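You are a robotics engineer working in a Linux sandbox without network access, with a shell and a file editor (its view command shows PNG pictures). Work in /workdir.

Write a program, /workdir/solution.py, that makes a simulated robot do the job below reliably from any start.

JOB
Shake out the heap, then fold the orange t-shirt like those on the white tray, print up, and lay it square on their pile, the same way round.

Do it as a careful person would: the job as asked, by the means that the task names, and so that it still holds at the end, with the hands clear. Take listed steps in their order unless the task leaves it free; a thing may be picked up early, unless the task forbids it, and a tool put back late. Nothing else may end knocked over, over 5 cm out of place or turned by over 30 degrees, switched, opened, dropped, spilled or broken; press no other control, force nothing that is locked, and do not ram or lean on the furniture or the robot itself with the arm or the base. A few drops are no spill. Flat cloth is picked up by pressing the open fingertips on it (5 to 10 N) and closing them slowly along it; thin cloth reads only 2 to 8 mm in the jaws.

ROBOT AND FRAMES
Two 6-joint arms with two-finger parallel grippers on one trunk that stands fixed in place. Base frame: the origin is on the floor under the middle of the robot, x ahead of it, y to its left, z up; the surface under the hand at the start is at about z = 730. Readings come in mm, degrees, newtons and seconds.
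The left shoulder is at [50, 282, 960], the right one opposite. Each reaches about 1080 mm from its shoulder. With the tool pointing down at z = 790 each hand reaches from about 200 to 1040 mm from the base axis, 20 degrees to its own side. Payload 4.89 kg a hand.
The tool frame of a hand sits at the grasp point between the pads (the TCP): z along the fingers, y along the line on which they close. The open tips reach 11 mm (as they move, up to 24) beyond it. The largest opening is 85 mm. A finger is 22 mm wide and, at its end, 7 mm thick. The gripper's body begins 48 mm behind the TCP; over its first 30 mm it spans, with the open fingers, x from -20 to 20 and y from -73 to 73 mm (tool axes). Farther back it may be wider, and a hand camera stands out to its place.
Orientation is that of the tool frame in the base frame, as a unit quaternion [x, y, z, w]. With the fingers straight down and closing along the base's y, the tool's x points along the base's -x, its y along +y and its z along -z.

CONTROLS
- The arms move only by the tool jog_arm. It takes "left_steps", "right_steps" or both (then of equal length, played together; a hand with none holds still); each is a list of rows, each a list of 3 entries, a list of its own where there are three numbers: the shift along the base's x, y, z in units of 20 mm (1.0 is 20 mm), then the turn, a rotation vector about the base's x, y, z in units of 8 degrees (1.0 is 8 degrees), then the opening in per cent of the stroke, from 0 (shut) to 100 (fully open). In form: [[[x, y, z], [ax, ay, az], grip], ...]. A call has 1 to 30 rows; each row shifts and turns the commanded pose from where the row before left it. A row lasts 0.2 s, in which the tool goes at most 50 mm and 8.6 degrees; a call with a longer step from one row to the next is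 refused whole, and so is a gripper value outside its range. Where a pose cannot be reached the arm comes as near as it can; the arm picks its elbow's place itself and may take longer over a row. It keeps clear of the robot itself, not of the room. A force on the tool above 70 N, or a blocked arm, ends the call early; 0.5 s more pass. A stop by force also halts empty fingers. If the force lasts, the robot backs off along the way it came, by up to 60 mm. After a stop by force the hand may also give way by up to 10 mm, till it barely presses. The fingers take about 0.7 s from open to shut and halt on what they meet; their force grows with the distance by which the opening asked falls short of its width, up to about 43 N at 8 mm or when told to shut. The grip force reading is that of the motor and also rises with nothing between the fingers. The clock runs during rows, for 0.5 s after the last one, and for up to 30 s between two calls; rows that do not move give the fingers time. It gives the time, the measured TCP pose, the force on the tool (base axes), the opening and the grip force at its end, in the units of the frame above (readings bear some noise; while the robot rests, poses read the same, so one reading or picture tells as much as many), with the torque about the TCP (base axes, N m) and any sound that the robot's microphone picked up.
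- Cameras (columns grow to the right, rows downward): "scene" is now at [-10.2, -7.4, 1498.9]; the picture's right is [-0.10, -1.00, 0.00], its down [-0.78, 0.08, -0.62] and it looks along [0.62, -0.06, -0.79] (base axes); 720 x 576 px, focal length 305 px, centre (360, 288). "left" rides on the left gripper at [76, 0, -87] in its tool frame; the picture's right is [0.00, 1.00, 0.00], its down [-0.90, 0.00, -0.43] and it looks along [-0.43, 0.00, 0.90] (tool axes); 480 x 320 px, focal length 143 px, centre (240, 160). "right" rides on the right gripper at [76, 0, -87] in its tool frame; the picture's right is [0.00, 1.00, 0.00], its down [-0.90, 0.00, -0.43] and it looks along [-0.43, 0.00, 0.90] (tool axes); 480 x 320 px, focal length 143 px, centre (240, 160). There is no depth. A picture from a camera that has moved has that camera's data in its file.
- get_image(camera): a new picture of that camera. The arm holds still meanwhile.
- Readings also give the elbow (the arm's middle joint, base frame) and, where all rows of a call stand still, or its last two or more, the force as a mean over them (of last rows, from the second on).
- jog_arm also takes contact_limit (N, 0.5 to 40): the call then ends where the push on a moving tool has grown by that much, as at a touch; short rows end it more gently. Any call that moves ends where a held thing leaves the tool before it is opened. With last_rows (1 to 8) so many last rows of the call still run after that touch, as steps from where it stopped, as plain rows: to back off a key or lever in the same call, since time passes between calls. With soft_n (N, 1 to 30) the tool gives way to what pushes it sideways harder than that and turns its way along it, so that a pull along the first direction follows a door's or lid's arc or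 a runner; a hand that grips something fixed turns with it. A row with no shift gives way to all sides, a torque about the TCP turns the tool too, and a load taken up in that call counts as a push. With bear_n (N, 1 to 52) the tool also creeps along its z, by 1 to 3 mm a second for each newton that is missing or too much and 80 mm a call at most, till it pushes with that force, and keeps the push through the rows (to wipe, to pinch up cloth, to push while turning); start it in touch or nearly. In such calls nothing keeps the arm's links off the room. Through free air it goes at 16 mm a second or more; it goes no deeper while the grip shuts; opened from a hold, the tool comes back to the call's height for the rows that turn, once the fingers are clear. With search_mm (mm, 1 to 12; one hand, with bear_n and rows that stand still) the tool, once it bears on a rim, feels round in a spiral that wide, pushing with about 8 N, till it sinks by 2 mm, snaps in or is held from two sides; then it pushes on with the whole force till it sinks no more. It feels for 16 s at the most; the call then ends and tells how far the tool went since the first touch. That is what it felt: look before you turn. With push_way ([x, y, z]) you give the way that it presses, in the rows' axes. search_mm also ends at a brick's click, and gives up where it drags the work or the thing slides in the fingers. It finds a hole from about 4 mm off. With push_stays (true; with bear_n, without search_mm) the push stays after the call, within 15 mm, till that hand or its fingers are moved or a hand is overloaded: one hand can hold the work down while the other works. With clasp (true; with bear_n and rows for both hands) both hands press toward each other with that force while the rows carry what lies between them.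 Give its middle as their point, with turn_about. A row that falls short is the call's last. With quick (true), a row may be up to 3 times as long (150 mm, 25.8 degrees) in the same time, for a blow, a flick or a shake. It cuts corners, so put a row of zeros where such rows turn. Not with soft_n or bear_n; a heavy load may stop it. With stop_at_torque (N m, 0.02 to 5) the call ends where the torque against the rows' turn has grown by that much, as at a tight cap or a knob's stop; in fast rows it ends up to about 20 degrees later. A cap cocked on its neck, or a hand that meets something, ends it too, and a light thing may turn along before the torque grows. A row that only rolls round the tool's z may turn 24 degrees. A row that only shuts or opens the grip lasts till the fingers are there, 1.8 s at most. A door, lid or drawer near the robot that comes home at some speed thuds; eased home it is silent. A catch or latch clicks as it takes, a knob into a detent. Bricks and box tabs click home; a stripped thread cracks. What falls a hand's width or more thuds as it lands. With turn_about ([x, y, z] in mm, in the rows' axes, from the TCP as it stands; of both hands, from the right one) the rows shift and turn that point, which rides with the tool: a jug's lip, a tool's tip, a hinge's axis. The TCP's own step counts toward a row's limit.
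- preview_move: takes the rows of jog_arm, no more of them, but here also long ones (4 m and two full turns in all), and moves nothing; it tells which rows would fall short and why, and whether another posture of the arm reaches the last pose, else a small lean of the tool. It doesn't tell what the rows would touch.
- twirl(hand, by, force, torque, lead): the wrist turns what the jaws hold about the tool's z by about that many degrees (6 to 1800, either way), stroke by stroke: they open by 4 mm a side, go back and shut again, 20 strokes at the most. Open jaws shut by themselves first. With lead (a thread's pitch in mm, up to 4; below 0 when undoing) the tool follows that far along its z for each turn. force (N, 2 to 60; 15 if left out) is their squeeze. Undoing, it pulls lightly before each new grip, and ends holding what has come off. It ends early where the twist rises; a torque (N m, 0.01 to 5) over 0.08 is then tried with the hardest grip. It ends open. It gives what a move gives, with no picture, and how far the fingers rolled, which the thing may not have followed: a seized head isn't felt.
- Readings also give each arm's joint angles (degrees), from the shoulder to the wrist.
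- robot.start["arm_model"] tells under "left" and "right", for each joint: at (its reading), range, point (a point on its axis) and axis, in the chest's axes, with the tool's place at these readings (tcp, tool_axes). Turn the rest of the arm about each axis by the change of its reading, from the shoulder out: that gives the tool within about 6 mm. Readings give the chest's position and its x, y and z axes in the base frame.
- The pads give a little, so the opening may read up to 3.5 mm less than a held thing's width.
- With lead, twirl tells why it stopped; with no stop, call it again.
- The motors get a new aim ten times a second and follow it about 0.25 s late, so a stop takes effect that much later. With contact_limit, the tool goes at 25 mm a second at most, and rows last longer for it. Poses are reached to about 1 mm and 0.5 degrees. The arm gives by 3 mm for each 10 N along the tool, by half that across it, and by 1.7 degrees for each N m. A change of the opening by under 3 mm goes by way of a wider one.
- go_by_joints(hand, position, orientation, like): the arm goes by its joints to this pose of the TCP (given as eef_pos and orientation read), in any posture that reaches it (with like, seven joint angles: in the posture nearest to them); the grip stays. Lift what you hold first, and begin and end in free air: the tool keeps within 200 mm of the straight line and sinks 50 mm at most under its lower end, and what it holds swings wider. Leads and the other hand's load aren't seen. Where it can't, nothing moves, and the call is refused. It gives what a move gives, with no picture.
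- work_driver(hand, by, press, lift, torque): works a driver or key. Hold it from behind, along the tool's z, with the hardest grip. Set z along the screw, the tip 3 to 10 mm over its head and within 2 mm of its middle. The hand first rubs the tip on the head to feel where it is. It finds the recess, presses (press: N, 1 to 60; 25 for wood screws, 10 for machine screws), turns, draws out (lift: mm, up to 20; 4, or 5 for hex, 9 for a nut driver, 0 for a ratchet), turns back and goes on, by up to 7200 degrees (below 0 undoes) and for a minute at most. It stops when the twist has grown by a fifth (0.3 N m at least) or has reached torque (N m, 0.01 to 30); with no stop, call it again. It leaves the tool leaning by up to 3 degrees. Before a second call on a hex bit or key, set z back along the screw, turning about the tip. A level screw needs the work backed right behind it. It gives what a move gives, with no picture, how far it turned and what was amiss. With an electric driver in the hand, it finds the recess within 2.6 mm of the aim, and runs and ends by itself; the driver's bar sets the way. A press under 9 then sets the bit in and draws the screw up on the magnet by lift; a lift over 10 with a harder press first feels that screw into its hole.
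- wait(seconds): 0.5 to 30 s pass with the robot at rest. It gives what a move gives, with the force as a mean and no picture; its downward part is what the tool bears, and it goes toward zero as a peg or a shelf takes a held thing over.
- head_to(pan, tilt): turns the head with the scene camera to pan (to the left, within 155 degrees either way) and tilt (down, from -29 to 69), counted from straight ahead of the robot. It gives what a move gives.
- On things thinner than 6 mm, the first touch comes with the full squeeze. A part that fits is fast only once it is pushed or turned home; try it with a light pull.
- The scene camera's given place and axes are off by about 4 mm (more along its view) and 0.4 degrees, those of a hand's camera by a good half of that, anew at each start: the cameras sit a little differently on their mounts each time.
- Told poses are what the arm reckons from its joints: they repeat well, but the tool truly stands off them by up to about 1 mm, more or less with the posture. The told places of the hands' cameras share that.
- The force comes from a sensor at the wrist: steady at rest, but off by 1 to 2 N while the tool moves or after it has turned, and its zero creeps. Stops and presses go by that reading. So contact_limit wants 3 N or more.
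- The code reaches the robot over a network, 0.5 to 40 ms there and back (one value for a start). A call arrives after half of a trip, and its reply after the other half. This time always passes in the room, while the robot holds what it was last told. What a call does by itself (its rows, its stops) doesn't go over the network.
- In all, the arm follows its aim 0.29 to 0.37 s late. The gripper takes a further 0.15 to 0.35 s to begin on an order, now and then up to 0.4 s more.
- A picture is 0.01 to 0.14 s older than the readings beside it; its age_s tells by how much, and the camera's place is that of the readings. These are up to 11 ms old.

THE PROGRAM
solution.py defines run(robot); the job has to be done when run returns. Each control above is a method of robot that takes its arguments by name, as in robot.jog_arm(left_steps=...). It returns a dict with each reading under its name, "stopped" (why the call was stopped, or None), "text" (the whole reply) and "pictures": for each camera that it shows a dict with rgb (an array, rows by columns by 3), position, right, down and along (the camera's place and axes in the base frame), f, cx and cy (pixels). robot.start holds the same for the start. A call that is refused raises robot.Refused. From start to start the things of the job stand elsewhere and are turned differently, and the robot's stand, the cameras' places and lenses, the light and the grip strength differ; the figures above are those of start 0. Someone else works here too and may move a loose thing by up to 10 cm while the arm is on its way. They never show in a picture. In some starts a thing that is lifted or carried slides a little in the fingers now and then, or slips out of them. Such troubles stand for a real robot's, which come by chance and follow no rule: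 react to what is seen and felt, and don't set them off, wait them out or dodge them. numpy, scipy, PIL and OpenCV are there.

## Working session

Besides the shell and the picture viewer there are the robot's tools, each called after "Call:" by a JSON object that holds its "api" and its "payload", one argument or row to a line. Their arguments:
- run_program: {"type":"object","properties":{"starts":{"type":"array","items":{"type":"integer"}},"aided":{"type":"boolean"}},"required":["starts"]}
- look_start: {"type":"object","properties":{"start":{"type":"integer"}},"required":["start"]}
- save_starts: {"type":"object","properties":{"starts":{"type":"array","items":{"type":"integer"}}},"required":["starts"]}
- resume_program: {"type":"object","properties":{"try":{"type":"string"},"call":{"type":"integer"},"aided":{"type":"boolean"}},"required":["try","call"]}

Start 0 reads:
clock: 0.0
left_eef_pos: [575.4, 250.4, 1091.5]
left_orientation: [0.0, 1.0, 0.0, 0.001]
left_wrist_force: [0.0, 0.0, 0.0]
left_wrist_torque: [0.0, 0.0, 0.0]
left_opening: 85.2
left_gripper_force: 0.1
left_joint angles: [3.9, 4.9, 0.0, 92.4, 97.4, 90.0, 3.9]
left_elbow: [96.1, 410.9, 1382.9]
right_eef_pos: [551.6, -232.3, 1081.3]
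right_orientation: [0.0, 1.0, 0.0, 0.0]
right_wrist_force: [0.0, 0.0, 0.0]
right_wrist_torque: [0.0, 0.0, 0.0]
right_opening: 85.2
right_gripper_force: 0.1
right_joint angles: [6.1, 3.0, 0.0, 96.0, 98.9, 90.0, 6.1]
right_elbow: [80.9, -410.9, 1383.8]
chest position: [0.0, -0.0, 960.0]
chest axes: [[1.0, 0.0, 0.0], [0.0, 1.0, 0.0], [0.0, 0.0, 1.0]]
head pan, tilt: [-5.5, 51.8]
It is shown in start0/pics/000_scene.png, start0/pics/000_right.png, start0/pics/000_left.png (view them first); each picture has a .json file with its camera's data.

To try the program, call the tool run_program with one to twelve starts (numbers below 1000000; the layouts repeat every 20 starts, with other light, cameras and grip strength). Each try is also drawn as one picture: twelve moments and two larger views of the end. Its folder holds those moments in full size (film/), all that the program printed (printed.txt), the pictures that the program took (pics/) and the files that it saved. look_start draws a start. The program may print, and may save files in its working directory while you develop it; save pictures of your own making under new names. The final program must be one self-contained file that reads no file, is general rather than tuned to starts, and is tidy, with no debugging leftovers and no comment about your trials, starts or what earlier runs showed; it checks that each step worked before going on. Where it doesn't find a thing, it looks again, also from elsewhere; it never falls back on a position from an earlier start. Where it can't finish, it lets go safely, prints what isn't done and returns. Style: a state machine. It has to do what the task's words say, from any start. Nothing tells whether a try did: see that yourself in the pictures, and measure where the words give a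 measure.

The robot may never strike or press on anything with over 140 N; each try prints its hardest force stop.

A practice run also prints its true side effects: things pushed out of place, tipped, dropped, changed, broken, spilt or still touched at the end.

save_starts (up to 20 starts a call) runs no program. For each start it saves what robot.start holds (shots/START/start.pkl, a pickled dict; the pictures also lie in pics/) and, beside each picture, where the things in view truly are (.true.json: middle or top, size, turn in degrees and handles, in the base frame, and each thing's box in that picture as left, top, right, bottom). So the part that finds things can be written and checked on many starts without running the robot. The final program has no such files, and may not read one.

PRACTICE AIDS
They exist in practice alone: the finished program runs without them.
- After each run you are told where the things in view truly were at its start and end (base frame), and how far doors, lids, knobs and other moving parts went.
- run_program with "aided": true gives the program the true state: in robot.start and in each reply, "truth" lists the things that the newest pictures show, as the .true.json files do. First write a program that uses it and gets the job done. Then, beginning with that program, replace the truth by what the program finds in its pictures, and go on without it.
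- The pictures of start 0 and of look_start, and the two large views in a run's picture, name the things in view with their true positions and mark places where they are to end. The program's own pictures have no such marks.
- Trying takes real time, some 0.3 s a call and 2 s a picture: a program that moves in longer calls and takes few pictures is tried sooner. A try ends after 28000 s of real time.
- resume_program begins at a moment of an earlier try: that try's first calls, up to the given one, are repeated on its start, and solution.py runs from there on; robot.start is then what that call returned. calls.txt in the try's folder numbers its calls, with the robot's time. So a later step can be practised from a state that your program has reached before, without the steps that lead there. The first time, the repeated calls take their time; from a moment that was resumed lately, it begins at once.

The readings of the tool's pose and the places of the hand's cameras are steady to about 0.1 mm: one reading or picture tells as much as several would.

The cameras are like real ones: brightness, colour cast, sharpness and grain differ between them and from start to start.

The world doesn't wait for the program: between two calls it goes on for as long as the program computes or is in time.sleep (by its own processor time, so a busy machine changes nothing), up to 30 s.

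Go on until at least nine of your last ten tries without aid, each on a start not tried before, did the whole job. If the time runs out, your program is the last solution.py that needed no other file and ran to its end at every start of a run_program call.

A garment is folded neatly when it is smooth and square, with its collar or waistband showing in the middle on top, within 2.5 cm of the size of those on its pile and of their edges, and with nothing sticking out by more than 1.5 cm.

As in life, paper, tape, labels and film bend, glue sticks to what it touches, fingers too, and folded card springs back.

```bash
cd /workdir; ls -laR . | head -50; cat start0/pics/*.json; nproc; free -g; python3 -c "import numpy, scipy, cv2, PIL; print(numpy.__version__, scipy.__version__, cv2.__version__, PIL.__version__)"; python3 --version
```

```text
.:
total 16
drwxr-xr-x  4 agent agent 4096 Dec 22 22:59 .
drwxr-xr-x 22 root  root  4096 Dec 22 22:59 ..
drwxr-xr-x  2 agent agent 4096 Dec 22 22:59 pics
drwxr-xr-x  3 agent agent 4096 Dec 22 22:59 start0

./pics:
total 8
drwxr-xr-x 2 agent agent 4096 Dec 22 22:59 .
drwxr-xr-x 4 agent agent 4096 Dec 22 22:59 ..

./start0:
total 12
drwxr-xr-x 3 agent agent 4096 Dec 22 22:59 .
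drwxr-xr-x 4 agent agent 4096 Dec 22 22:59 ..
drwxr-xr-x 2 agent agent 4096 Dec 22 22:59 pics

./start0/pics:
total 1012
drwxr-xr-x 2 agent agent   4096 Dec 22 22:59 .
drwxr-xr-x 3 agent agent   4096 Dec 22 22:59 ..
-rw-r--r-- 1 agent agent    192 Jan  1  1970 000_left.json
-rw-r--r-- 1 agent agent 218685 Jan  1  1970 000_left.png
-rw-r--r-- 1 agent agent    194 Jan  1  1970 000_right.json
-rw-r--r-- 1 agent agent 230292 Jan  1  1970 000_right.png
-rw-r--r-- 1 agent agent    195 Jan  1  1970 000_scene.json
-rw-r--r-- 1 agent agent 560959 Jan  1  1970 000_scene.png
{"position": [498.9, 250.0, 1177.6], "right": [-0.0006, 1.0, 0.0016], "down": [0.902, -0.0002, 0.4316], "along": [0.4316, 0.0016, -0.902], "f": 143.2, "cx": 240.0, "cy": 160.0, "age_s": 0.067}{"position": [476.2, -232.5, 1168.5], "right": [-0.0007, 1.0, 0.0012], "down": [0.9033, 0.0001, 0.4291], "along": [0.4291, 0.0014, -0.9033], "f": 143.2, "cx": 240.0, "cy": 160.0, "age_s": 0.075}{"position": [-10.2, -7.4, 1498.9], "right": [-0.0965, -0.9953, 0.0], "down": [-0.7817, 0.0758, -0.619], "along": [0.6161, -0.0598, -0.7854], "f": 305.4, "cx": 360.0, "cy": 288.0, "age_s": 0.093}2
               total        used        free      shared  buff/cache   available
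Mem:               3           0           3           0           0           3
Swap:              0           0           0
2.3.5 1.16.1 4.12.0 12.3.0
Python 3.13.15
```

View /workdir/start0/pics/000_scene.png

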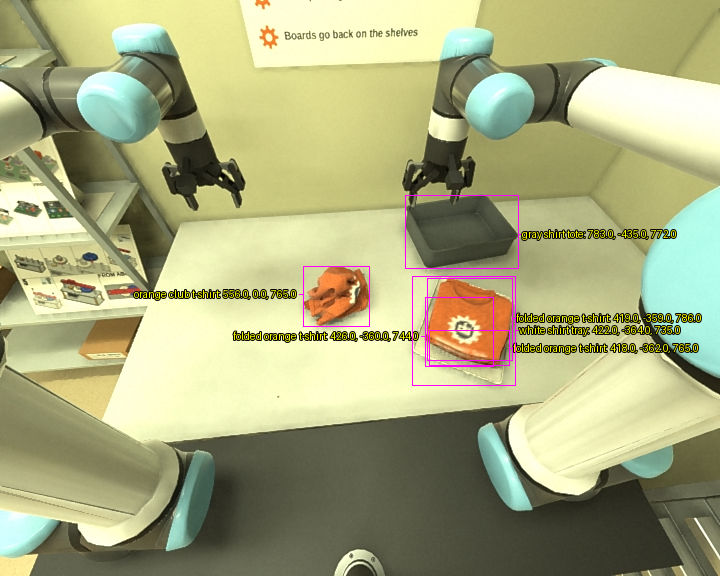

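View /workdir/start0/pics/000_right.png

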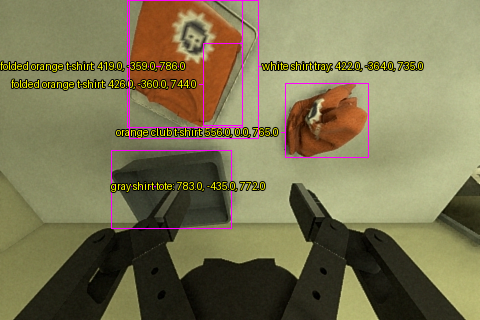

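View /workdir/start0/pics/000_left.png

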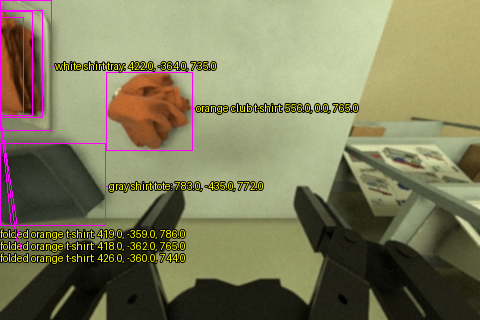

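Call:
{"api": "save_starts", "payload": {
  "starts": [0,1,2,3,4,5,6,7,8,9,10,11,12,13,14,15,16,17,18,19]
}}

```text
shots/0: start.pkl, pics/000_scene.true.json, pics/000_right.true.json, pics/000_left.true.json
shots/1: start.pkl, pics/000_scene.true.json, pics/000_right.true.json, pics/000_left.true.json
shots/2: start.pkl, pics/000_scene.true.json, pics/000_right.true.json, pics/000_left.true.json
shots/3: start.pkl, pics/000_scene.true.json, pics/000_right.true.json, pics/000_left.true.json
shots/4: start.pkl, pics/000_scene.true.json, pics/000_right.true.json, pics/000_left.true.json
shots/5: start.pkl, pics/000_scene.true.json, pics/000_right.true.json, pics/000_left.true.json
shots/6: start.pkl, pics/000_scene.true.json, pics/000_right.true.json, pics/000_left.true.json
shots/7: start.pkl, pics/000_scene.true.json, pics/000_right.true.json, pics/000_left.true.json
shots/8: start.pkl, pics/000_scene.true.json, pics/000_right.true.json, pics/000_left.true.json
shots/9: start.pkl, pics/000_scene.true.json, pics/000_right.true.json, pics/000_left.true.json
shots/10: start.pkl, pics/000_scene.true.json, pics/000_right.true.json, pics/000_left.true.json
shots/11: start.pkl, pics/000_scene.true.json, pics/000_right.true.json, pics/000_left.true.json
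shots/12: start.pkl, pics/000_scene.true.json, pics/000_right.true.json, pics/000_left.true.json
shots/13: start.pkl, pics/000_scene.true.json, pics/000_right.true.json, pics/000_left.true.json
shots/14: start.pkl, pics/000_scene.true.json, pics/000_right.true.json, pics/000_left.true.json
shots/15: start.pkl, pics/000_scene.true.json, pics/000_right.true.json, pics/000_left.true.json
shots/16: start.pkl, pics/000_scene.true.json, pics/000_right.true.json, pics/000_left.true.json
shots/17: start.pkl, pics/000_scene.true.json, pics/000_right.true.json, pics/000_left.true.json
shots/18: start.pkl, pics/000_scene.true.json, pics/000_right.true.json, pics/000_left.true.json
shots/19: start.pkl, pics/000_scene.true.json, pics/000_right.true.json, pics/000_left.true.json
```

```bash
cd /workdir; ls shots/0 shots/0/pics; cat shots/0/pics/000_scene.true.json; python3 -c "
import pickle
d=pickle.load(open('shots/0/start.pkl','rb'))
for k,v in d.items():
    if k=='pictures':
        for c,p in v.items(): print(c,{a:(b if a!='rgb' else b.shape) for a,b in p.items()})
    else: print(k,repr(v))
"
python3 -c "
import json
for s in range(20):
    d=json.load(open(f'shots/{s}/pics/000_scene.true.json'))
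    print(s)
    for t in (d if isinstance(d,list) else d.get('things',d)):
        print('   ',t)
"

```

```text
shots/0:
pics
start.pkl

shots/0/pics:
000_left.json
000_left.png
000_left.true.json
000_right.json
000_right.png
000_right.true.json
000_scene.json
000_scene.png
000_scene.true.json
{"time_s": 0.0, "things": [{"name": "orange club t-shirt", "centre": [556.0, 0.0, 765.0], "corners": [[458.0, 65.0, 740.0], [518.0, -85.0, 740.0], [665.0, -68.0, 734.0], [584.0, 100.0, 736.0]], "top_z": 857.0, "own_corners": [[637.0, -5.0, 732.0], [561.0, -23.0, 731.0], [539.0, 98.0, 731.0], [617.0, -73.0, 733.0]], "lies_open": 0.17, "neck": [465.0, 53.0, 731.0], "box": [303, 266, 369, 326]}, {"name": "folded orange t-shirt", "centre": [419.0, -359.0, 786.0], "size": [215.0, 244.0, 21.0], "yaw": -120.0, "tilt": 0, "foot_top_z": [775.0, 796.0], "box": [427, 278, 512, 360]}, {"name": "folded orange t-shirt", "centre": [418.0, -362.0, 765.0], "size": [215.0, 244.0, 21.0], "yaw": -118.0, "tilt": 0, "foot_top_z": [753.0, 777.0], "box": [429, 330, 509, 365]}, {"name": "folded orange t-shirt", "centre": [426.0, -360.0, 744.0], "size": [215.0, 244.0, 21.0], "yaw": -121.0, "tilt": 0, "foot_top_z": [732.0, 756.0], "box": [425, 297, 493, 366]}, {"name": "white shirt tray", "centre": [422.0, -364.0, 735.0], "size": [240.0, 300.0, 10.0], "yaw": -120.0, "tilt": 0, "foot_top_z": [730.0, 740.0], "box": [412, 276, 515, 385]}, {"name": "gray shirt tote", "centre": [783.0, -435.0, 772.0], "size": [310.0, 240.0, 85.0], "yaw": 97.0, "tilt": 0, "foot_top_z": [730.0, 815.0], "box": [405, 195, 518, 268]}]}stopped None
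text 'clock: 0.0\nleft_eef_pos: [575.4, 250.4, 1091.5]\nleft_orientation: [0.0, 1.0, 0.0, 0.001]\nleft_wrist_force: [0.0, 0.0, 0.0]\nleft_wrist_torque: [0.0, 0.0, 0.0]\nleft_opening: 85.2\nleft_gripper_force: 0.1\nleft_joint angles: [3.9, 4.9, 0.0, 92.4, 97.4, 90.0, 3.9]\nleft_elbow: [96.1, 410.9, 1382.9]\nright_eef_pos: [551.6, -232.3, 1081.3]\nright_orientation: [0.0, 1.0, 0.0, 0.0]\nright_wrist_force: [0.0, 0.0, 0.0]\nright_wrist_torque: [0.0, 0.0, 0.0]\nright_opening: 85.2\nright_gripper_force: 0.1\nright_joint angles: [6.1, 3.0, 0.0, 96.0, 98.9, 90.0, 6.1]\nright_elbow: [80.9, -410.9, 1383.8]\nchest position: [0.0, -0.0, 960.0]\nchest axes: [[1.0, 0.0, 0.0], [0.0, 1.0, 0.0], [0.0, 0.0, 1.0]]\nhead pan, tilt: [-5.5, 51.8]'
clock 0.0
left_eef_pos [575.4, 250.4, 1091.5]
left_orientation [0.0, 1.0, 0.0, 0.001]
left_wrist_force [0.0, 0.0, 0.0]
left_wrist_torque [0.0, 0.0, 0.0]
left_opening 85.2
left_gripper_force 0.1
left_joint angles [3.9, 4.9, 0.0, 92.4, 97.4, 90.0, 3.9]
left_elbow [96.1, 410.9, 1382.9]
right_eef_pos [551.6, -232.3, 1081.3]
right_orientation [0.0, 1.0, 0.0, 0.0]
right_wrist_force [0.0, 0.0, 0.0]
right_wrist_torque [0.0, 0.0, 0.0]
right_opening 85.2
right_gripper_force 0.1
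right_joint angles [6.1, 3.0, 0.0, 96.0, 98.9, 90.0, 6.1]
right_elbow [80.9, -410.9, 1383.8]
chest position [0.0, -0.0, 960.0]
chest axes [[1.0, 0.0, 0.0], [0.0, 1.0, 0.0], [0.0, 0.0, 1.0]]
head pan, tilt [-5.5, 51.8]
scene {'position': array([ -10.2,   -7.4, 1498.9]), 'right': array([-0.0965, -0.9953,  0.    ]), 'down': array([-0.7817,  0.0758, -0.619 ]), 'along': array([ 0.6161, -0.0598, -0.7854]), 'f': 305.4, 'cx': 360.0, 'cy': 288.0, 'age_s': 0.093, 'rgb': (576, 720, 3)}
right {'position': array([ 476.2, -232.5, 1168.5]), 'right': array([-7.0e-04,  1.0e+00,  1.2e-03]), 'down': array([9.033e-01, 1.000e-04, 4.291e-01]), 'along': array([ 0.4291,  0.0014, -0.9033]), 'f': 143.2, 'cx': 240.0, 'cy': 160.0, 'age_s': 0.075, 'rgb': (320, 480, 3)}
left {'position': array([ 498.9,  250. , 1177.6]), 'right': array([-6.0e-04,  1.0e+00,  1.6e-03]), 'down': array([ 9.020e-01, -2.000e-04,  4.316e-01]), 'along': array([ 0.4316,  0.0016, -0.902 ]), 'f': 143.2, 'cx': 240.0, 'cy': 160.0, 'age_s': 0.067, 'rgb': (320, 480, 3)}
arm_model {'left': {'at': [3.93, 4.93, 0.0, 92.37, 97.42, 90.02, 3.94], 'range': [[-170.0, 170.0], [-95.0, 112.0], [0.0, 0.0], [2.0, 164.0], [-66.0, 273.0], [-170.0, 170.0], [-175.0, 175.0]], 'point': [[60.0, 420.0, 0.0], [50.5, 282.3, 0.0], [50.5, 282.3, 0.0], [96.0, 410.5, 423.4], [483.9, 383.8, 373.6], [475.2, 257.1, 373.6], [575.1, 250.3, 273.8]], 'axis': [[0.0, 0.0, -1.0], [0.0686, 0.9976, 0.0], [0.0, 0.0, 0.0], [0.0686, 0.9976, 0.0], [-0.0686, -0.9976, 0.0], [0.9976, -0.0686, 0.0019], [-0.002, -0.0003, 1.0]], 'slides': [False, False, False, False, False, False, False], 'tcp': [575.4, 250.4, 131.7], 'tool_axes': [[-1.0, -0.0002, -0.002], [-0.0002, 1.0, 0.0003], [0.002, 0.0003, -1.0]]}, 'right': {'at': [6.14, 2.95, 0.0, 96.01, 98.94, 90.0, 6.13], 'range': [[-170.0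, 170.0], [-95.0, 112.0], [0.0, 0.0], [2.0, 164.0], [-66.0, 273.0], [-170.0, 170.0], [-175.0, 175.0]], 'point': [[60.0, -420.0, 0.0], [45.2, -282.8, 0.0], [45.2, -282.8, 0.0], [81.0, -410.7, 424.4], [466.0, -369.3, 363.3], [452.4, -243.0, 363.3], [551.8, -232.3, 263.3]], 'axis': [[0.0, 0.0, 1.0], [-0.107, 0.9943, 0.0], [0.0, 0.0, 0.0], [-0.107, 0.9943, 0.0], [0.107, -0.9943, 0.0], [-0.9943, -0.107, 0.0004], [-0.0004, -0.0001, -1.0]], 'slides': [False, False, False, False, False, False, False], 'tcp': [551.7, -232.3, 121.3], 'tool_axes': [[-1.0, -0.0002, 0.0004], [-0.0002, 1.0, -0.0001], [-0.0004, -0.0001, -1.0]]}}
0
    {'name': 'orange club t-shirt', 'centre': [556.0, 0.0, 765.0], 'corners': [[458.0, 65.0, 740.0], [518.0, -85.0, 740.0], [665.0, -68.0, 734.0], [584.0, 100.0, 736.0]], 'top_z': 857.0, 'own_corners': [[637.0, -5.0, 732.0], [561.0, -23.0, 731.0], [539.0, 98.0, 731.0], [617.0, -73.0, 733.0]], 'lies_open': 0.17, 'neck': [465.0, 53.0, 731.0], 'box': [303, 266, 369, 326]}
    {'name': 'folded orange t-shirt', 'centre': [419.0, -359.0, 786.0], 'size': [215.0, 244.0, 21.0], 'yaw': -120.0, 'tilt': 0, 'foot_top_z': [775.0, 796.0], 'box': [427, 278, 512, 360]}
    {'name': 'folded orange t-shirt', 'centre': [418.0, -362.0, 765.0], 'size': [215.0, 244.0, 21.0], 'yaw': -118.0, 'tilt': 0, 'foot_top_z': [753.0, 777.0], 'box': [429, 330, 509, 365]}
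    {'name': 'folded orange t-shirt', 'centre': [426.0, -360.0, 744.0], 'size': [215.0, 244.0, 21.0], 'yaw': -121.0, 'tilt': 0, 'foot_top_z': [732.0, 756.0], 'box': [425, 297, 493, 366]}
    {'name': 'white shirt tray', 'centre': [422.0, -364.0, 735.0], 'size': [240.0, 300.0, 10.0], 'yaw': -120.0, 'tilt': 0, 'foot_top_z': [730.0, 740.0], 'box': [412, 276, 515, 385]}
    {'name': 'gray shirt tote', 'centre': [783.0, -435.0, 772.0], 'size': [310.0, 240.0, 85.0], 'yaw': 97.0, 'tilt': 0, 'foot_top_z': [730.0, 815.0], 'box': [405, 195, 518, 268]}
1
    {'name': 'orange club t-shirt', 'centre': [556.0, 0.0, 765.0], 'corners': [[458.0, 65.0, 740.0], [518.0, -85.0, 740.0], [665.0, -68.0, 734.0], [584.0, 100.0, 736.0]], 'top_z': 857.0, 'own_corners': [[637.0, -5.0, 732.0], [561.0, -23.0, 731.0], [539.0, 98.0, 731.0], [617.0, -73.0, 733.0]], 'lies_open': 0.17, 'neck': [465.0, 53.0, 731.0], 'box': [339, 262, 415, 327]}
    {'name': 'gray shirt tote', 'centre': [794.0, -455.0, 772.0], 'size': [310.0, 240.0, 85.0], 'yaw': 70.0, 'tilt': 0, 'foot_top_z': [730.0, 815.0], 'box': [474, 190, 604, 289]}
    {'name': 'folded orange t-shirt', 'centre': [359.0, -380.0, 786.0], 'size': [215.0, 244.0, 21.0], 'yaw': -89.0, 'tilt': 0, 'foot_top_z': [775.0, 796.0], 'box': [495, 322, 613, 425]}
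    {'name': 'folded orange t-shirt', 'centre': [365.0, -385.0, 765.0], 'size': [215.0, 244.0, 21.0], 'yaw': -88.0, 'tilt': 0, 'foot_top_z': [753.0, 777.0], 'box': [494, 328, 606, 428]}
    {'name': 'folded orange t-shirt', 'centre': [367.0, -381.0, 744.0], 'size': [215.0, 244.0, 21.0], 'yaw': -91.0, 'tilt': 0, 'foot_top_z': [732.0, 756.0], 'box': [490, 329, 595, 429]}
2
    {'name': 'orange club t-shirt', 'centre': [656.0, 0.0, 765.0], 'corners': [[558.0, 65.0, 740.0], [618.0, -85.0, 740.0], [765.0, -68.0, 734.0], [684.0, 100.0, 736.0]], 'top_z': 857.0, 'own_corners': [[737.0, -5.0, 732.0], [661.0, -23.0, 731.0], [639.0, 98.0, 731.0], [717.0, -73.0, 733.0]], 'lies_open': 0.17, 'neck': [565.0, 53.0, 731.0], 'box': [331, 272, 391, 323]}
    {'name': 'folded orange t-shirt', 'centre': [517.0, -320.0, 786.0], 'size': [215.0, 244.0, 21.0], 'yaw': -114.0, 'tilt': 0, 'foot_top_z': [775.0, 796.0], 'box': [432, 292, 511, 367]}
    {'name': 'folded orange t-shirt', 'centre': [516.0, -327.0, 765.0], 'size': [215.0, 244.0, 21.0], 'yaw': -112.0, 'tilt': 0, 'foot_top_z': [753.0, 777.0], 'box': [433, 337, 509, 371]}
    {'name': 'folded orange t-shirt', 'centre': [524.0, -322.0, 744.0], 'size': [215.0, 244.0, 21.0], 'yaw': -115.0, 'tilt': 0, 'foot_top_z': [732.0, 756.0], 'box': [429, 313, 494, 373]}
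    {'name': 'white shirt tray', 'centre': [520.0, -325.0, 735.0], 'size': [240.0, 300.0, 10.0], 'yaw': -114.0, 'tilt': 0, 'foot_top_z': [730.0, 740.0], 'box': [418, 291, 513, 391]}
3
    {'name': 'orange club t-shirt', 'centre': [556.0, -50.0, 765.0], 'corners': [[458.0, 15.0, 740.0], [518.0, -135.0, 740.0], [665.0, -118.0, 734.0], [584.0, 50.0, 736.0]], 'top_z': 857.0, 'own_corners': [[637.0, -55.0, 732.0], [561.0, -73.0, 731.0], [539.0, 48.0, 731.0], [617.0, -123.0, 733.0]], 'lies_open': 0.17, 'neck': [465.0, 3.0, 731.0], 'box': [331, 271, 389, 323]}
    {'name': 'folded orange t-shirt', 'centre': [404.0, -320.0, 786.0], 'size': [215.0, 244.0, 21.0], 'yaw': -75.0, 'tilt': 0, 'foot_top_z': [775.0, 796.0], 'box': [411, 291, 502, 364]}
    {'name': 'folded orange t-shirt', 'centre': [410.0, -321.0, 765.0], 'size': [215.0, 244.0, 21.0], 'yaw': -73.0, 'tilt': 0, 'foot_top_z': [753.0, 777.0], 'box': [411, 307, 501, 367]}
    {'name': 'folded orange t-shirt', 'centre': [414.0, -313.0, 744.0], 'size': [215.0, 244.0, 21.0], 'yaw': -76.0, 'tilt': 0, 'foot_top_z': [732.0, 756.0], 'box': [409, 309, 476, 368]}
    {'name': 'gray shirt tote', 'centre': [831.0, -478.0, 772.0], 'size': [310.0, 240.0, 85.0], 'yaw': 96.0, 'tilt': 0, 'foot_top_z': [730.0, 815.0], 'box': [416, 205, 515, 266]}
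    {'name': 'white shirt tray', 'centre': [409.0, -322.0, 735.0], 'size': [240.0, 300.0, 10.0], 'yaw': -75.0, 'tilt': 0, 'foot_top_z': [730.0, 740.0], 'box': [398, 287, 508, 385]}
4
    {'name': 'orange club t-shirt', 'centre': [574.0, 20.0, 765.0], 'corners': [[465.0, 88.0, 734.0], [546.0, -80.0, 736.0], [671.0, -46.0, 740.0], [612.0, 105.0, 740.0]], 'top_z': 858.0, 'own_corners': [[493.0, 25.0, 732.0], [569.0, 43.0, 731.0], [591.0, -78.0, 731.0], [513.0, 93.0, 733.0]], 'lies_open': 0.17, 'neck': [665.0, -33.0, 731.0], 'box': [312, 261, 379, 330]}
    {'name': 'folded orange t-shirt', 'centre': [421.0, -310.0, 786.0], 'size': [215.0, 244.0, 21.0], 'yaw': -71.0, 'tilt': 0, 'foot_top_z': [775.0, 796.0], 'box': [416, 290, 523, 374]}
    {'name': 'folded orange t-shirt', 'centre': [427.0, -314.0, 765.0], 'size': [215.0, 244.0, 21.0], 'yaw': -70.0, 'tilt': 0, 'foot_top_z': [753.0, 777.0], 'box': [417, 311, 522, 378]}
    {'name': 'folded orange t-shirt', 'centre': [431.0, -304.0, 744.0], 'size': [215.0, 244.0, 21.0], 'yaw': -73.0, 'tilt': 0, 'foot_top_z': [732.0, 756.0], 'box': [414, 312, 495, 379]}
    {'name': 'white shirt tray', 'centre': [426.0, -311.0, 735.0], 'size': [240.0, 300.0, 10.0], 'yaw': -71.0, 'tilt': 0, 'foot_top_z': [730.0, 740.0], 'box': [401, 285, 531, 399]}
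    {'name': 'gray shirt tote', 'centre': [820.0, -487.0, 772.0], 'size': [310.0, 240.0, 85.0], 'yaw': 91.0, 'tilt': 0, 'foot_top_z': [730.0, 815.0], 'box': [433, 198, 547, 265]}
5
    {'name': 'orange club t-shirt', 'centre': [574.0, 20.0, 765.0], 'corners': [[465.0, 88.0, 734.0], [546.0, -80.0, 736.0], [671.0, -46.0, 740.0], [612.0, 105.0, 740.0]], 'top_z': 858.0, 'own_corners': [[493.0, 25.0, 732.0], [569.0, 43.0, 731.0], [591.0, -78.0, 731.0], [513.0, 93.0, 733.0]], 'lies_open': 0.17, 'neck': [665.0, -33.0, 731.0], 'box': [352, 248, 422, 317]}
    {'name': 'folded orange t-shirt', 'centre': [376.0, -357.0, 786.0], 'size': [215.0, 244.0, 21.0], 'yaw': -100.0, 'tilt': 0, 'foot_top_z': [775.0, 796.0], 'box': [490, 310, 580, 411]}
    {'name': 'folded orange t-shirt', 'centre': [377.0, -371.0, 765.0], 'size': [215.0, 244.0, 21.0], 'yaw': -99.0, 'tilt': 0, 'foot_top_z': [753.0, 777.0], 'box': [490, 321, 578, 415]}
    {'name': 'folded orange t-shirt', 'centre': [384.0, -367.0, 744.0], 'size': [215.0, 244.0, 21.0], 'yaw': -102.0, 'tilt': 0, 'foot_top_z': [732.0, 756.0], 'box': [484, 321, 566, 415]}
    {'name': 'white shirt tray', 'centre': [380.0, -361.0, 735.0], 'size': [240.0, 300.0, 10.0], 'yaw': -100.0, 'tilt': 0, 'foot_top_z': [730.0, 740.0], 'box': [471, 305, 581, 437]}
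6
    {'name': 'orange club t-shirt', 'centre': [574.0, 20.0, 765.0], 'corners': [[465.0, 88.0, 734.0], [546.0, -80.0, 736.0], [671.0, -46.0, 740.0], [612.0, 105.0, 740.0]], 'top_z': 858.0, 'own_corners': [[493.0, 25.0, 732.0], [569.0, 43.0, 731.0], [591.0, -78.0, 731.0], [513.0, 93.0, 733.0]], 'lies_open': 0.17, 'neck': [665.0, -33.0, 731.0], 'box': [335, 254, 409, 329]}
    {'name': 'folded orange t-shirt', 'centre': [378.0, -304.0, 786.0], 'size': [215.0, 244.0, 21.0], 'yaw': -82.0, 'tilt': 0, 'foot_top_z': [775.0, 796.0], 'box': [452, 313, 567, 407]}
    {'name': 'folded orange t-shirt', 'centre': [385.0, -305.0, 765.0], 'size': [215.0, 244.0, 21.0], 'yaw': -81.0, 'tilt': 0, 'foot_top_z': [753.0, 777.0], 'box': [452, 323, 566, 411]}
    {'name': 'folded orange t-shirt', 'centre': [390.0, -299.0, 744.0], 'size': [215.0, 244.0, 21.0], 'yaw': -84.0, 'tilt': 0, 'foot_top_z': [732.0, 756.0], 'box': [449, 324, 551, 412]}
    {'name': 'white shirt tray', 'centre': [383.0, -307.0, 735.0], 'size': [240.0, 300.0, 10.0], 'yaw': -83.0, 'tilt': 0, 'foot_top_z': [730.0, 740.0], 'box': [438, 310, 574, 431]}
    {'name': 'gray shirt tote', 'centre': [806.0, -444.0, 772.0], 'size': [310.0, 240.0, 85.0], 'yaw': 84.0, 'tilt': 0, 'foot_top_z': [730.0, 815.0], 'box': [467, 195, 592, 278]}
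7
    {'name': 'orange club t-shirt', 'centre': [674.0, -80.0, 765.0], 'corners': [[565.0, -12.0, 734.0], [646.0, -180.0, 736.0], [771.0, -145.0, 740.0], [712.0, 5.0, 740.0]], 'top_z': 858.0, 'own_corners': [[593.0, -75.0, 732.0], [669.0, -57.0, 731.0], [691.0, -178.0, 731.0], [613.0, -7.0, 733.0]], 'lies_open': 0.17, 'neck': [765.0, -133.0, 731.0], 'box': [341, 278, 415, 355]}
    {'name': 'folded orange t-shirt', 'centre': [490.0, -389.0, 786.0], 'size': [215.0, 244.0, 21.0], 'yaw': -70.0, 'tilt': 0, 'foot_top_z': [775.0, 796.0], 'box': [454, 320, 581, 415]}
    {'name': 'folded orange t-shirt', 'centre': [496.0, -394.0, 765.0], 'size': [215.0, 244.0, 21.0], 'yaw': -69.0, 'tilt': 0, 'foot_top_z': [753.0, 777.0], 'box': [454, 344, 580, 420]}
    {'name': 'folded orange t-shirt', 'centre': [500.0, -384.0, 744.0], 'size': [215.0, 244.0, 21.0], 'yaw': -71.0, 'tilt': 0, 'foot_top_z': [732.0, 756.0], 'box': [450, 346, 551, 423]}
    {'name': 'white shirt tray', 'centre': [495.0, -390.0, 735.0], 'size': [240.0, 300.0, 10.0], 'yaw': -70.0, 'tilt': 0, 'foot_top_z': [730.0, 740.0], 'box': [435, 316, 592, 446]}
    {'name': 'gray shirt tote', 'centre': [883.0, -555.0, 772.0], 'size': [310.0, 240.0, 85.0], 'yaw': 76.0, 'tilt': 0, 'foot_top_z': [730.0, 815.0], 'box': [468, 220, 589, 300]}
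8
    {'name': 'orange club t-shirt', 'centre': [556.0, 0.0, 765.0], 'corners': [[458.0, 66.0, 740.0], [518.0, -85.0, 740.0], [665.0, -67.0, 734.0], [584.0, 100.0, 736.0]], 'top_z': 857.0, 'own_corners': [[637.0, -4.0, 732.0], [561.0, -23.0, 731.0], [539.0, 98.0, 731.0], [617.0, -73.0, 733.0]], 'lies_open': 0.17, 'neck': [465.0, 53.0, 731.0], 'box': [328, 267, 391, 323]}
    {'name': 'gray shirt tote', 'centre': [793.0, -467.0, 772.0], 'size': [310.0, 240.0, 85.0], 'yaw': 76.0, 'tilt': 0, 'foot_top_z': [730.0, 815.0], 'box': [444, 206, 548, 280]}
    {'name': 'folded orange t-shirt', 'centre': [386.0, -367.0, 786.0], 'size': [215.0, 244.0, 21.0], 'yaw': -73.0, 'tilt': 0, 'foot_top_z': [775.0, 796.0], 'box': [447, 302, 552, 385]}
    {'name': 'folded orange t-shirt', 'centre': [392.0, -369.0, 765.0], 'size': [215.0, 244.0, 21.0], 'yaw': -72.0, 'tilt': 0, 'foot_top_z': [753.0, 777.0], 'box': [447, 317, 551, 388]}
    {'name': 'folded orange t-shirt', 'centre': [396.0, -359.0, 744.0], 'size': [215.0, 244.0, 21.0], 'yaw': -75.0, 'tilt': 0, 'foot_top_z': [732.0, 756.0], 'box': [443, 318, 513, 389]}
    {'name': 'white shirt tray', 'centre': [391.0, -368.0, 735.0], 'size': [240.0, 300.0, 10.0], 'yaw': -73.0, 'tilt': 0, 'foot_top_z': [730.0, 740.0], 'box': [431, 297, 550, 408]}
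9
    {'name': 'orange club t-shirt', 'centre': [574.0, 20.0, 765.0], 'corners': [[465.0, 88.0, 734.0], [546.0, -80.0, 736.0], [671.0, -46.0, 740.0], [612.0, 105.0, 740.0]], 'top_z': 858.0, 'own_corners': [[493.0, 25.0, 732.0], [569.0, 43.0, 731.0], [591.0, -78.0, 731.0], [513.0, 93.0, 733.0]], 'lies_open': 0.17, 'neck': [665.0, -33.0, 731.0], 'box': [326, 261, 395, 332]}
    {'name': 'folded orange t-shirt', 'centre': [372.0, -366.0, 786.0], 'size': [215.0, 244.0, 21.0], 'yaw': -84.0, 'tilt': 0, 'foot_top_z': [775.0, 796.0], 'box': [461, 316, 572, 405]}
    {'name': 'folded orange t-shirt', 'centre': [378.0, -367.0, 765.0], 'size': [215.0, 244.0, 21.0], 'yaw': -82.0, 'tilt': 0, 'foot_top_z': [753.0, 777.0], 'box': [461, 326, 570, 408]}
    {'name': 'folded orange t-shirt', 'centre': [384.0, -362.0, 744.0], 'size': [215.0, 244.0, 21.0], 'yaw': -85.0, 'tilt': 0, 'foot_top_z': [732.0, 756.0], 'box': [457, 327, 537, 409]}
    {'name': 'white shirt tray', 'centre': [377.0, -369.0, 735.0], 'size': [240.0, 300.0, 10.0], 'yaw': -84.0, 'tilt': 0, 'foot_top_z': [730.0, 740.0], 'box': [446, 313, 578, 428]}
    {'name': 'gray shirt tote', 'centre': [822.0, -393.0, 772.0], 'size': [310.0, 240.0, 85.0], 'yaw': 98.0, 'tilt': 0, 'foot_top_z': [730.0, 815.0], 'box': [427, 202, 547, 275]}
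10
    {'name': 'orange club t-shirt', 'centre': [574.0, 20.0, 765.0], 'corners': [[465.0, 88.0, 734.0], [546.0, -80.0, 736.0], [671.0, -46.0, 740.0], [612.0, 105.0, 740.0]], 'top_z': 858.0, 'own_corners': [[493.0, 25.0, 732.0], [569.0, 43.0, 731.0], [591.0, -78.0, 731.0], [513.0, 93.0, 733.0]], 'lies_open': 0.17, 'neck': [665.0, -33.0, 731.0], 'box': [336, 260, 404, 329]}
    {'name': 'folded orange t-shirt', 'centre': [398.0, -358.0, 786.0], 'size': [215.0, 244.0, 21.0], 'yaw': -107.0, 'tilt': 0, 'foot_top_z': [775.0, 796.0], 'box': [470, 306, 558, 402]}
    {'name': 'folded orange t-shirt', 'centre': [399.0, -371.0, 765.0], 'size': [215.0, 244.0, 21.0], 'yaw': -105.0, 'tilt': 0, 'foot_top_z': [753.0, 777.0], 'box': [471, 364, 553, 406]}
    {'name': 'folded orange t-shirt', 'centre': [406.0, -364.0, 744.0], 'size': [215.0, 244.0, 21.0], 'yaw': -108.0, 'tilt': 0, 'foot_top_z': [732.0, 756.0], 'box': [465, 318, 544, 406]}
    {'name': 'white shirt tray', 'centre': [402.0, -362.0, 735.0], 'size': [240.0, 300.0, 10.0], 'yaw': -107.0, 'tilt': 0, 'foot_top_z': [730.0, 740.0], 'box': [453, 303, 557, 428]}
11
    {'name': 'orange club t-shirt', 'centre': [556.0, 0.0, 765.0], 'corners': [[458.0, 65.0, 740.0], [518.0, -85.0, 740.0], [665.0, -68.0, 734.0], [584.0, 100.0, 736.0]], 'top_z': 857.0, 'own_corners': [[637.0, -5.0, 732.0], [561.0, -23.0, 731.0], [539.0, 98.0, 731.0], [617.0, -73.0, 733.0]], 'lies_open': 0.17, 'neck': [465.0, 53.0, 731.0], 'box': [331, 268, 395, 324]}
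    {'name': 'folded orange t-shirt', 'centre': [416.0, -327.0, 786.0], 'size': [215.0, 244.0, 21.0], 'yaw': -110.0, 'tilt': 0, 'foot_top_z': [775.0, 796.0], 'box': [442, 293, 524, 378]}
    {'name': 'folded orange t-shirt', 'centre': [416.0, -337.0, 765.0], 'size': [215.0, 244.0, 21.0], 'yaw': -109.0, 'tilt': 0, 'foot_top_z': [753.0, 777.0], 'box': [443, 354, 521, 382]}
    {'name': 'folded orange t-shirt', 'centre': [423.0, -331.0, 744.0], 'size': [215.0, 244.0, 21.0], 'yaw': -112.0, 'tilt': 0, 'foot_top_z': [732.0, 756.0], 'box': [438, 304, 508, 383]}
    {'name': 'white shirt tray', 'centre': [420.0, -332.0, 735.0], 'size': [240.0, 300.0, 10.0], 'yaw': -111.0, 'tilt': 0, 'foot_top_z': [730.0, 740.0], 'box': [426, 290, 525, 402]}
12
    {'name': 'orange club t-shirt', 'centre': [574.0, 20.0, 765.0], 'corners': [[465.0, 88.0, 734.0], [546.0, -80.0, 736.0], [671.0, -46.0, 740.0], [612.0, 105.0, 740.0]], 'top_z': 858.0, 'own_corners': [[493.0, 25.0, 732.0], [569.0, 43.0, 731.0], [591.0, -78.0, 731.0], [513.0, 93.0, 733.0]], 'lies_open': 0.17, 'neck': [665.0, -33.0, 731.0], 'box': [317, 255, 388, 328]}
    {'name': 'folded orange t-shirt', 'centre': [392.0, -327.0, 786.0], 'size': [215.0, 244.0, 21.0], 'yaw': -108.0, 'tilt': 0, 'foot_top_z': [775.0, 796.0], 'box': [446, 296, 534, 390]}
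    {'name': 'folded orange t-shirt', 'centre': [392.0, -338.0, 765.0], 'size': [215.0, 244.0, 21.0], 'yaw': -107.0, 'tilt': 0, 'foot_top_z': [753.0, 777.0], 'box': [447, 368, 532, 394]}
    {'name': 'folded orange t-shirt', 'centre': [399.0, -332.0, 744.0], 'size': [215.0, 244.0, 21.0], 'yaw': -110.0, 'tilt': 0, 'foot_top_z': [732.0, 756.0], 'box': [442, 309, 520, 395]}
    {'name': 'white shirt tray', 'centre': [395.0, -331.0, 735.0], 'size': [240.0, 300.0, 10.0], 'yaw': -109.0, 'tilt': 0, 'foot_top_z': [730.0, 740.0], 'box': [430, 293, 534, 416]}
13
    {'name': 'orange club t-shirt', 'centre': [574.0, 20.0, 765.0], 'corners': [[465.0, 88.0, 734.0], [546.0, -80.0, 736.0], [671.0, -46.0, 740.0], [612.0, 105.0, 740.0]], 'top_z': 858.0, 'own_corners': [[493.0, 25.0, 732.0], [569.0, 43.0, 731.0], [591.0, -78.0, 731.0], [513.0, 93.0, 733.0]], 'lies_open': 0.17, 'neck': [665.0, -33.0, 731.0], 'box': [325, 262, 386, 325]}
    {'name': 'folded orange t-shirt', 'centre': [417.0, -303.0, 786.0], 'size': [215.0, 244.0, 21.0], 'yaw': -62.0, 'tilt': 0, 'foot_top_z': [775.0, 796.0], 'box': [415, 293, 517, 375]}
    {'name': 'folded orange t-shirt', 'centre': [423.0, -308.0, 765.0], 'size': [215.0, 244.0, 21.0], 'yaw': -61.0, 'tilt': 0, 'foot_top_z': [753.0, 777.0], 'box': [416, 317, 513, 378]}
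    {'name': 'folded orange t-shirt', 'centre': [425.0, -300.0, 744.0], 'size': [215.0, 244.0, 21.0], 'yaw': -63.0, 'tilt': 0, 'foot_top_z': [732.0, 756.0], 'box': [412, 317, 465, 379]}
    {'name': 'gray shirt tote', 'centre': [830.0, -453.0, 772.0], 'size': [310.0, 240.0, 85.0], 'yaw': 90.0, 'tilt': 0, 'foot_top_z': [730.0, 815.0], 'box': [431, 209, 534, 268]}
    {'name': 'white shirt tray', 'centre': [422.0, -303.0, 735.0], 'size': [240.0, 300.0, 10.0], 'yaw': -62.0, 'tilt': 0, 'foot_top_z': [730.0, 740.0], 'box': [400, 289, 524, 398]}
14
    {'name': 'orange club t-shirt', 'centre': [556.0, 0.0, 765.0], 'corners': [[458.0, 65.0, 740.0], [518.0, -85.0, 740.0], [665.0, -68.0, 734.0], [584.0, 100.0, 736.0]], 'top_z': 857.0, 'own_corners': [[637.0, -5.0, 732.0], [561.0, -23.0, 731.0], [539.0, 98.0, 731.0], [617.0, -73.0, 733.0]], 'lies_open': 0.17, 'neck': [465.0, 53.0, 731.0], 'box': [315, 268, 384, 329]}
    {'name': 'folded orange t-shirt', 'centre': [403.0, -377.0, 786.0], 'size': [215.0, 244.0, 21.0], 'yaw': -83.0, 'tilt': 0, 'foot_top_z': [775.0, 796.0], 'box': [448, 294, 554, 376]}
    {'name': 'folded orange t-shirt', 'centre': [410.0, -378.0, 765.0], 'size': [215.0, 244.0, 21.0], 'yaw': -82.0, 'tilt': 0, 'foot_top_z': [753.0, 777.0], 'box': [449, 307, 553, 380]}
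    {'name': 'folded orange t-shirt', 'centre': [415.0, -372.0, 744.0], 'size': [215.0, 244.0, 21.0], 'yaw': -85.0, 'tilt': 0, 'foot_top_z': [732.0, 756.0], 'box': [445, 308, 540, 380]}
    {'name': 'white shirt tray', 'centre': [408.0, -380.0, 735.0], 'size': [240.0, 300.0, 10.0], 'yaw': -84.0, 'tilt': 0, 'foot_top_z': [730.0, 740.0], 'box': [435, 292, 560, 399]}
    {'name': 'gray shirt tote', 'centre': [800.0, -451.0, 772.0], 'size': [310.0, 240.0, 85.0], 'yaw': 101.0, 'tilt': 0, 'foot_top_z': [730.0, 815.0], 'box': [426, 202, 547, 273]}
15
    {'name': 'orange club t-shirt', 'centre': [674.0, 20.0, 765.0], 'corners': [[565.0, 88.0, 734.0], [646.0, -80.0, 736.0], [771.0, -46.0, 740.0], [712.0, 105.0, 740.0]], 'top_z': 858.0, 'own_corners': [[593.0, 25.0, 732.0], [669.0, 43.0, 731.0], [691.0, -78.0, 731.0], [613.0, 93.0, 733.0]], 'lies_open': 0.17, 'neck': [765.0, -33.0, 731.0], 'box': [306, 244, 380, 320]}
    {'name': 'folded orange t-shirt', 'centre': [524.0, -366.0, 786.0], 'size': [215.0, 244.0, 21.0], 'yaw': -83.0, 'tilt': 0, 'foot_top_z': [775.0, 796.0], 'box': [446, 276, 557, 357]}
    {'name': 'folded orange t-shirt', 'centre': [531.0, -367.0, 765.0], 'size': [215.0, 244.0, 21.0], 'yaw': -81.0, 'tilt': 0, 'foot_top_z': [753.0, 777.0], 'box': [446, 297, 557, 362]}
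    {'name': 'folded orange t-shirt', 'centre': [536.0, -361.0, 744.0], 'size': [215.0, 244.0, 21.0], 'yaw': -84.0, 'tilt': 0, 'foot_top_z': [732.0, 756.0], 'box': [443, 293, 548, 364]}
    {'name': 'white shirt tray', 'centre': [529.0, -369.0, 735.0], 'size': [240.0, 300.0, 10.0], 'yaw': -83.0, 'tilt': 0, 'foot_top_z': [730.0, 740.0], 'box': [432, 275, 566, 383]}
16
    {'name': 'orange club t-shirt', 'centre': [574.0, 20.0, 765.0], 'corners': [[465.0, 88.0, 734.0], [546.0, -80.0, 736.0], [671.0, -46.0, 740.0], [612.0, 105.0, 740.0]], 'top_z': 858.0, 'own_corners': [[493.0, 25.0, 732.0], [569.0, 43.0, 731.0], [591.0, -78.0, 731.0], [513.0, 93.0, 733.0]], 'lies_open': 0.17, 'neck': [665.0, -33.0, 731.0], 'box': [337, 256, 410, 329]}
    {'name': 'folded orange t-shirt', 'centre': [404.0, -380.0, 786.0], 'size': [215.0, 244.0, 21.0], 'yaw': -111.0, 'tilt': 0, 'foot_top_z': [775.0, 796.0], 'box': [487, 304, 584, 407]}
    {'name': 'folded orange t-shirt', 'centre': [403.0, -389.0, 765.0], 'size': [215.0, 244.0, 21.0], 'yaw': -110.0, 'tilt': 0, 'foot_top_z': [753.0, 777.0], 'box': [487, 323, 578, 412]}
    {'name': 'folded orange t-shirt', 'centre': [411.0, -383.0, 744.0], 'size': [215.0, 244.0, 21.0], 'yaw': -112.0, 'tilt': 0, 'foot_top_z': [732.0, 756.0], 'box': [481, 316, 564, 412]}
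    {'name': 'white shirt tray', 'centre': [407.0, -384.0, 735.0], 'size': [240.0, 300.0, 10.0], 'yaw': -111.0, 'tilt': 0, 'foot_top_z': [730.0, 740.0], 'box': [467, 300, 583, 436]}
17
    {'name': 'orange club t-shirt', 'centre': [556.0, 0.0, 765.0], 'corners': [[458.0, 66.0, 740.0], [518.0, -85.0, 740.0], [665.0, -67.0, 734.0], [584.0, 100.0, 736.0]], 'top_z': 857.0, 'own_corners': [[637.0, -4.0, 732.0], [561.0, -23.0, 731.0], [539.0, 98.0, 731.0], [617.0, -73.0, 733.0]], 'lies_open': 0.17, 'neck': [465.0, 53.0, 731.0], 'box': [315, 269, 375, 322]}
    {'name': 'gray shirt tote', 'centre': [797.0, -417.0, 772.0], 'size': [310.0, 240.0, 85.0], 'yaw': 70.0, 'tilt': 0, 'foot_top_z': [730.0, 815.0], 'box': [407, 203, 499, 273]}
    {'name': 'folded orange t-shirt', 'centre': [416.0, -385.0, 786.0], 'size': [215.0, 244.0, 21.0], 'yaw': -75.0, 'tilt': 0, 'foot_top_z': [775.0, 796.0], 'box': [431, 286, 521, 359]}
    {'name': 'folded orange t-shirt', 'centre': [423.0, -386.0, 765.0], 'size': [215.0, 244.0, 21.0], 'yaw': -74.0, 'tilt': 0, 'foot_top_z': [753.0, 777.0], 'box': [431, 301, 516, 362]}
    {'name': 'folded orange t-shirt', 'centre': [427.0, -378.0, 744.0], 'size': [215.0, 244.0, 21.0], 'yaw': -76.0, 'tilt': 0, 'foot_top_z': [732.0, 756.0], 'box': [428, 303, 497, 363]}
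    {'name': 'white shirt tray', 'centre': [421.0, -387.0, 735.0], 'size': [240.0, 300.0, 10.0], 'yaw': -75.0, 'tilt': 0, 'foot_top_z': [730.0, 740.0], 'box': [417, 282, 515, 380]}
18
    {'name': 'orange club t-shirt', 'centre': [556.0, 0.0, 765.0], 'corners': [[458.0, 65.0, 740.0], [518.0, -85.0, 740.0], [665.0, -68.0, 734.0], [584.0, 100.0, 736.0]], 'top_z': 857.0, 'own_corners': [[637.0, -5.0, 732.0], [561.0, -23.0, 731.0], [539.0, 98.0, 731.0], [617.0, -73.0, 733.0]], 'lies_open': 0.17, 'neck': [465.0, 53.0, 731.0], 'box': [353, 327, 436, 398]}
    {'name': 'folded orange t-shirt', 'centre': [413.0, -262.0, 786.0], 'size': [215.0, 244.0, 21.0], 'yaw': -107.0, 'tilt': 0, 'foot_top_z': [775.0, 796.0], 'box': [466, 369, 580, 498]}
    {'name': 'folded orange t-shirt', 'centre': [413.0, -274.0, 765.0], 'size': [215.0, 244.0, 21.0], 'yaw': -106.0, 'tilt': 0, 'foot_top_z': [753.0, 777.0], 'box': [468, 455, 577, 503]}
    {'name': 'folded orange t-shirt', 'centre': [420.0, -268.0, 744.0], 'size': [215.0, 244.0, 21.0], 'yaw': -108.0, 'tilt': 0, 'foot_top_z': [732.0, 756.0], 'box': [462, 384, 560, 504]}
    {'name': 'white shirt tray', 'centre': [417.0, -266.0, 735.0], 'size': [240.0, 300.0, 10.0], 'yaw': -107.0, 'tilt': 0, 'foot_top_z': [730.0, 740.0], 'box': [445, 364, 582, 535]}
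    {'name': 'gray shirt tote', 'centre': [796.0, -465.0, 772.0], 'size': [310.0, 240.0, 85.0], 'yaw': 103.0, 'tilt': 0, 'foot_top_z': [730.0, 815.0], 'box': [503, 265, 664, 355]}
19
    {'name': 'orange club t-shirt', 'centre': [556.0, 0.0, 765.0], 'corners': [[458.0, 65.0, 740.0], [518.0, -85.0, 740.0], [665.0, -68.0, 734.0], [584.0, 100.0, 736.0]], 'top_z': 857.0, 'own_corners': [[637.0, -5.0, 732.0], [561.0, -23.0, 731.0], [539.0, 98.0, 731.0], [617.0, -73.0, 733.0]], 'lies_open': 0.17, 'neck': [465.0, 53.0, 731.0], 'box': [336, 265, 403, 324]}
    {'name': 'folded orange t-shirt', 'centre': [419.0, -250.0, 786.0], 'size': [215.0, 244.0, 21.0], 'yaw': -75.0, 'tilt': 0, 'foot_top_z': [775.0, 796.0], 'box': [419, 295, 522, 378]}
    {'name': 'folded orange t-shirt', 'centre': [425.0, -251.0, 765.0], 'size': [215.0, 244.0, 21.0], 'yaw': -74.0, 'tilt': 0, 'foot_top_z': [753.0, 777.0], 'box': [419, 309, 521, 382]}
    {'name': 'folded orange t-shirt', 'centre': [429.0, -243.0, 744.0], 'size': [215.0, 244.0, 21.0], 'yaw': -76.0, 'tilt': 0, 'foot_top_z': [732.0, 756.0], 'box': [416, 310, 508, 383]}
    {'name': 'white shirt tray', 'centre': [424.0, -252.0, 735.0], 'size': [240.0, 300.0, 10.0], 'yaw': -75.0, 'tilt': 0, 'foot_top_z': [730.0, 740.0], 'box': [406, 291, 529, 402]}
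    {'name': 'gray shirt tote', 'centre': [828.0, -506.0, 772.0], 'size': [310.0, 240.0, 85.0], 'yaw': 86.0, 'tilt': 0, 'foot_top_z': [730.0, 815.0], 'box': [471, 201, 589, 272]}
```

```bash
cd /workdir; mkdir -p v; cat > mont.py <<'E'
import sys,cv2,numpy as np
def mont(ims,cols,out,scale=1.0):
    ims=[cv2.resize(i,None,fx=scale,fy=scale,interpolation=cv2.INTER_AREA if scale<1 else cv2.INTER_CUBIC) for i in ims]
    h=max(i.shape[0] for i in ims); w=max(i.shape[1] for i in ims)
    rows=(len(ims)+cols-1)//cols
    M=np.zeros((rows*h,cols*w,3),np.uint8)
    for k,i in enumerate(ims):
        if i.ndim==2: i=cv2.cvtColor(i,cv2.COLOR_GRAY2BGR)
        M[k//cols*h:k//cols*h+i.shape[0],k%cols*w:k%cols*w+i.shape[1]]=i
    cv2.imwrite(out,M)
if __name__=='__main__':
    out,cols,scale=sys.argv[1],int(sys.argv[2]),float(sys.argv[3])
    ims=[]
    for f in sys.argv[4:]:
        i=cv2.imread(f); cv2.putText(i,f[-28:],(4,14),0,0.5,(255,0,255),1); ims.append(i)
    mont(ims,cols,out,scale)
E
python3 mont.py v/a.png 3 0.85 $(for s in 0 1 2 3 4 5 6 7 8; do echo shots/$s/pics/000_scene.png; done)
python3 mont.py v/b.png 4 0.68 $(for s in 9 10 11 12 13 14 15 16 17 18 19; do echo shots/$s/pics/000_scene.png; done)
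```

```text
(no output)
```

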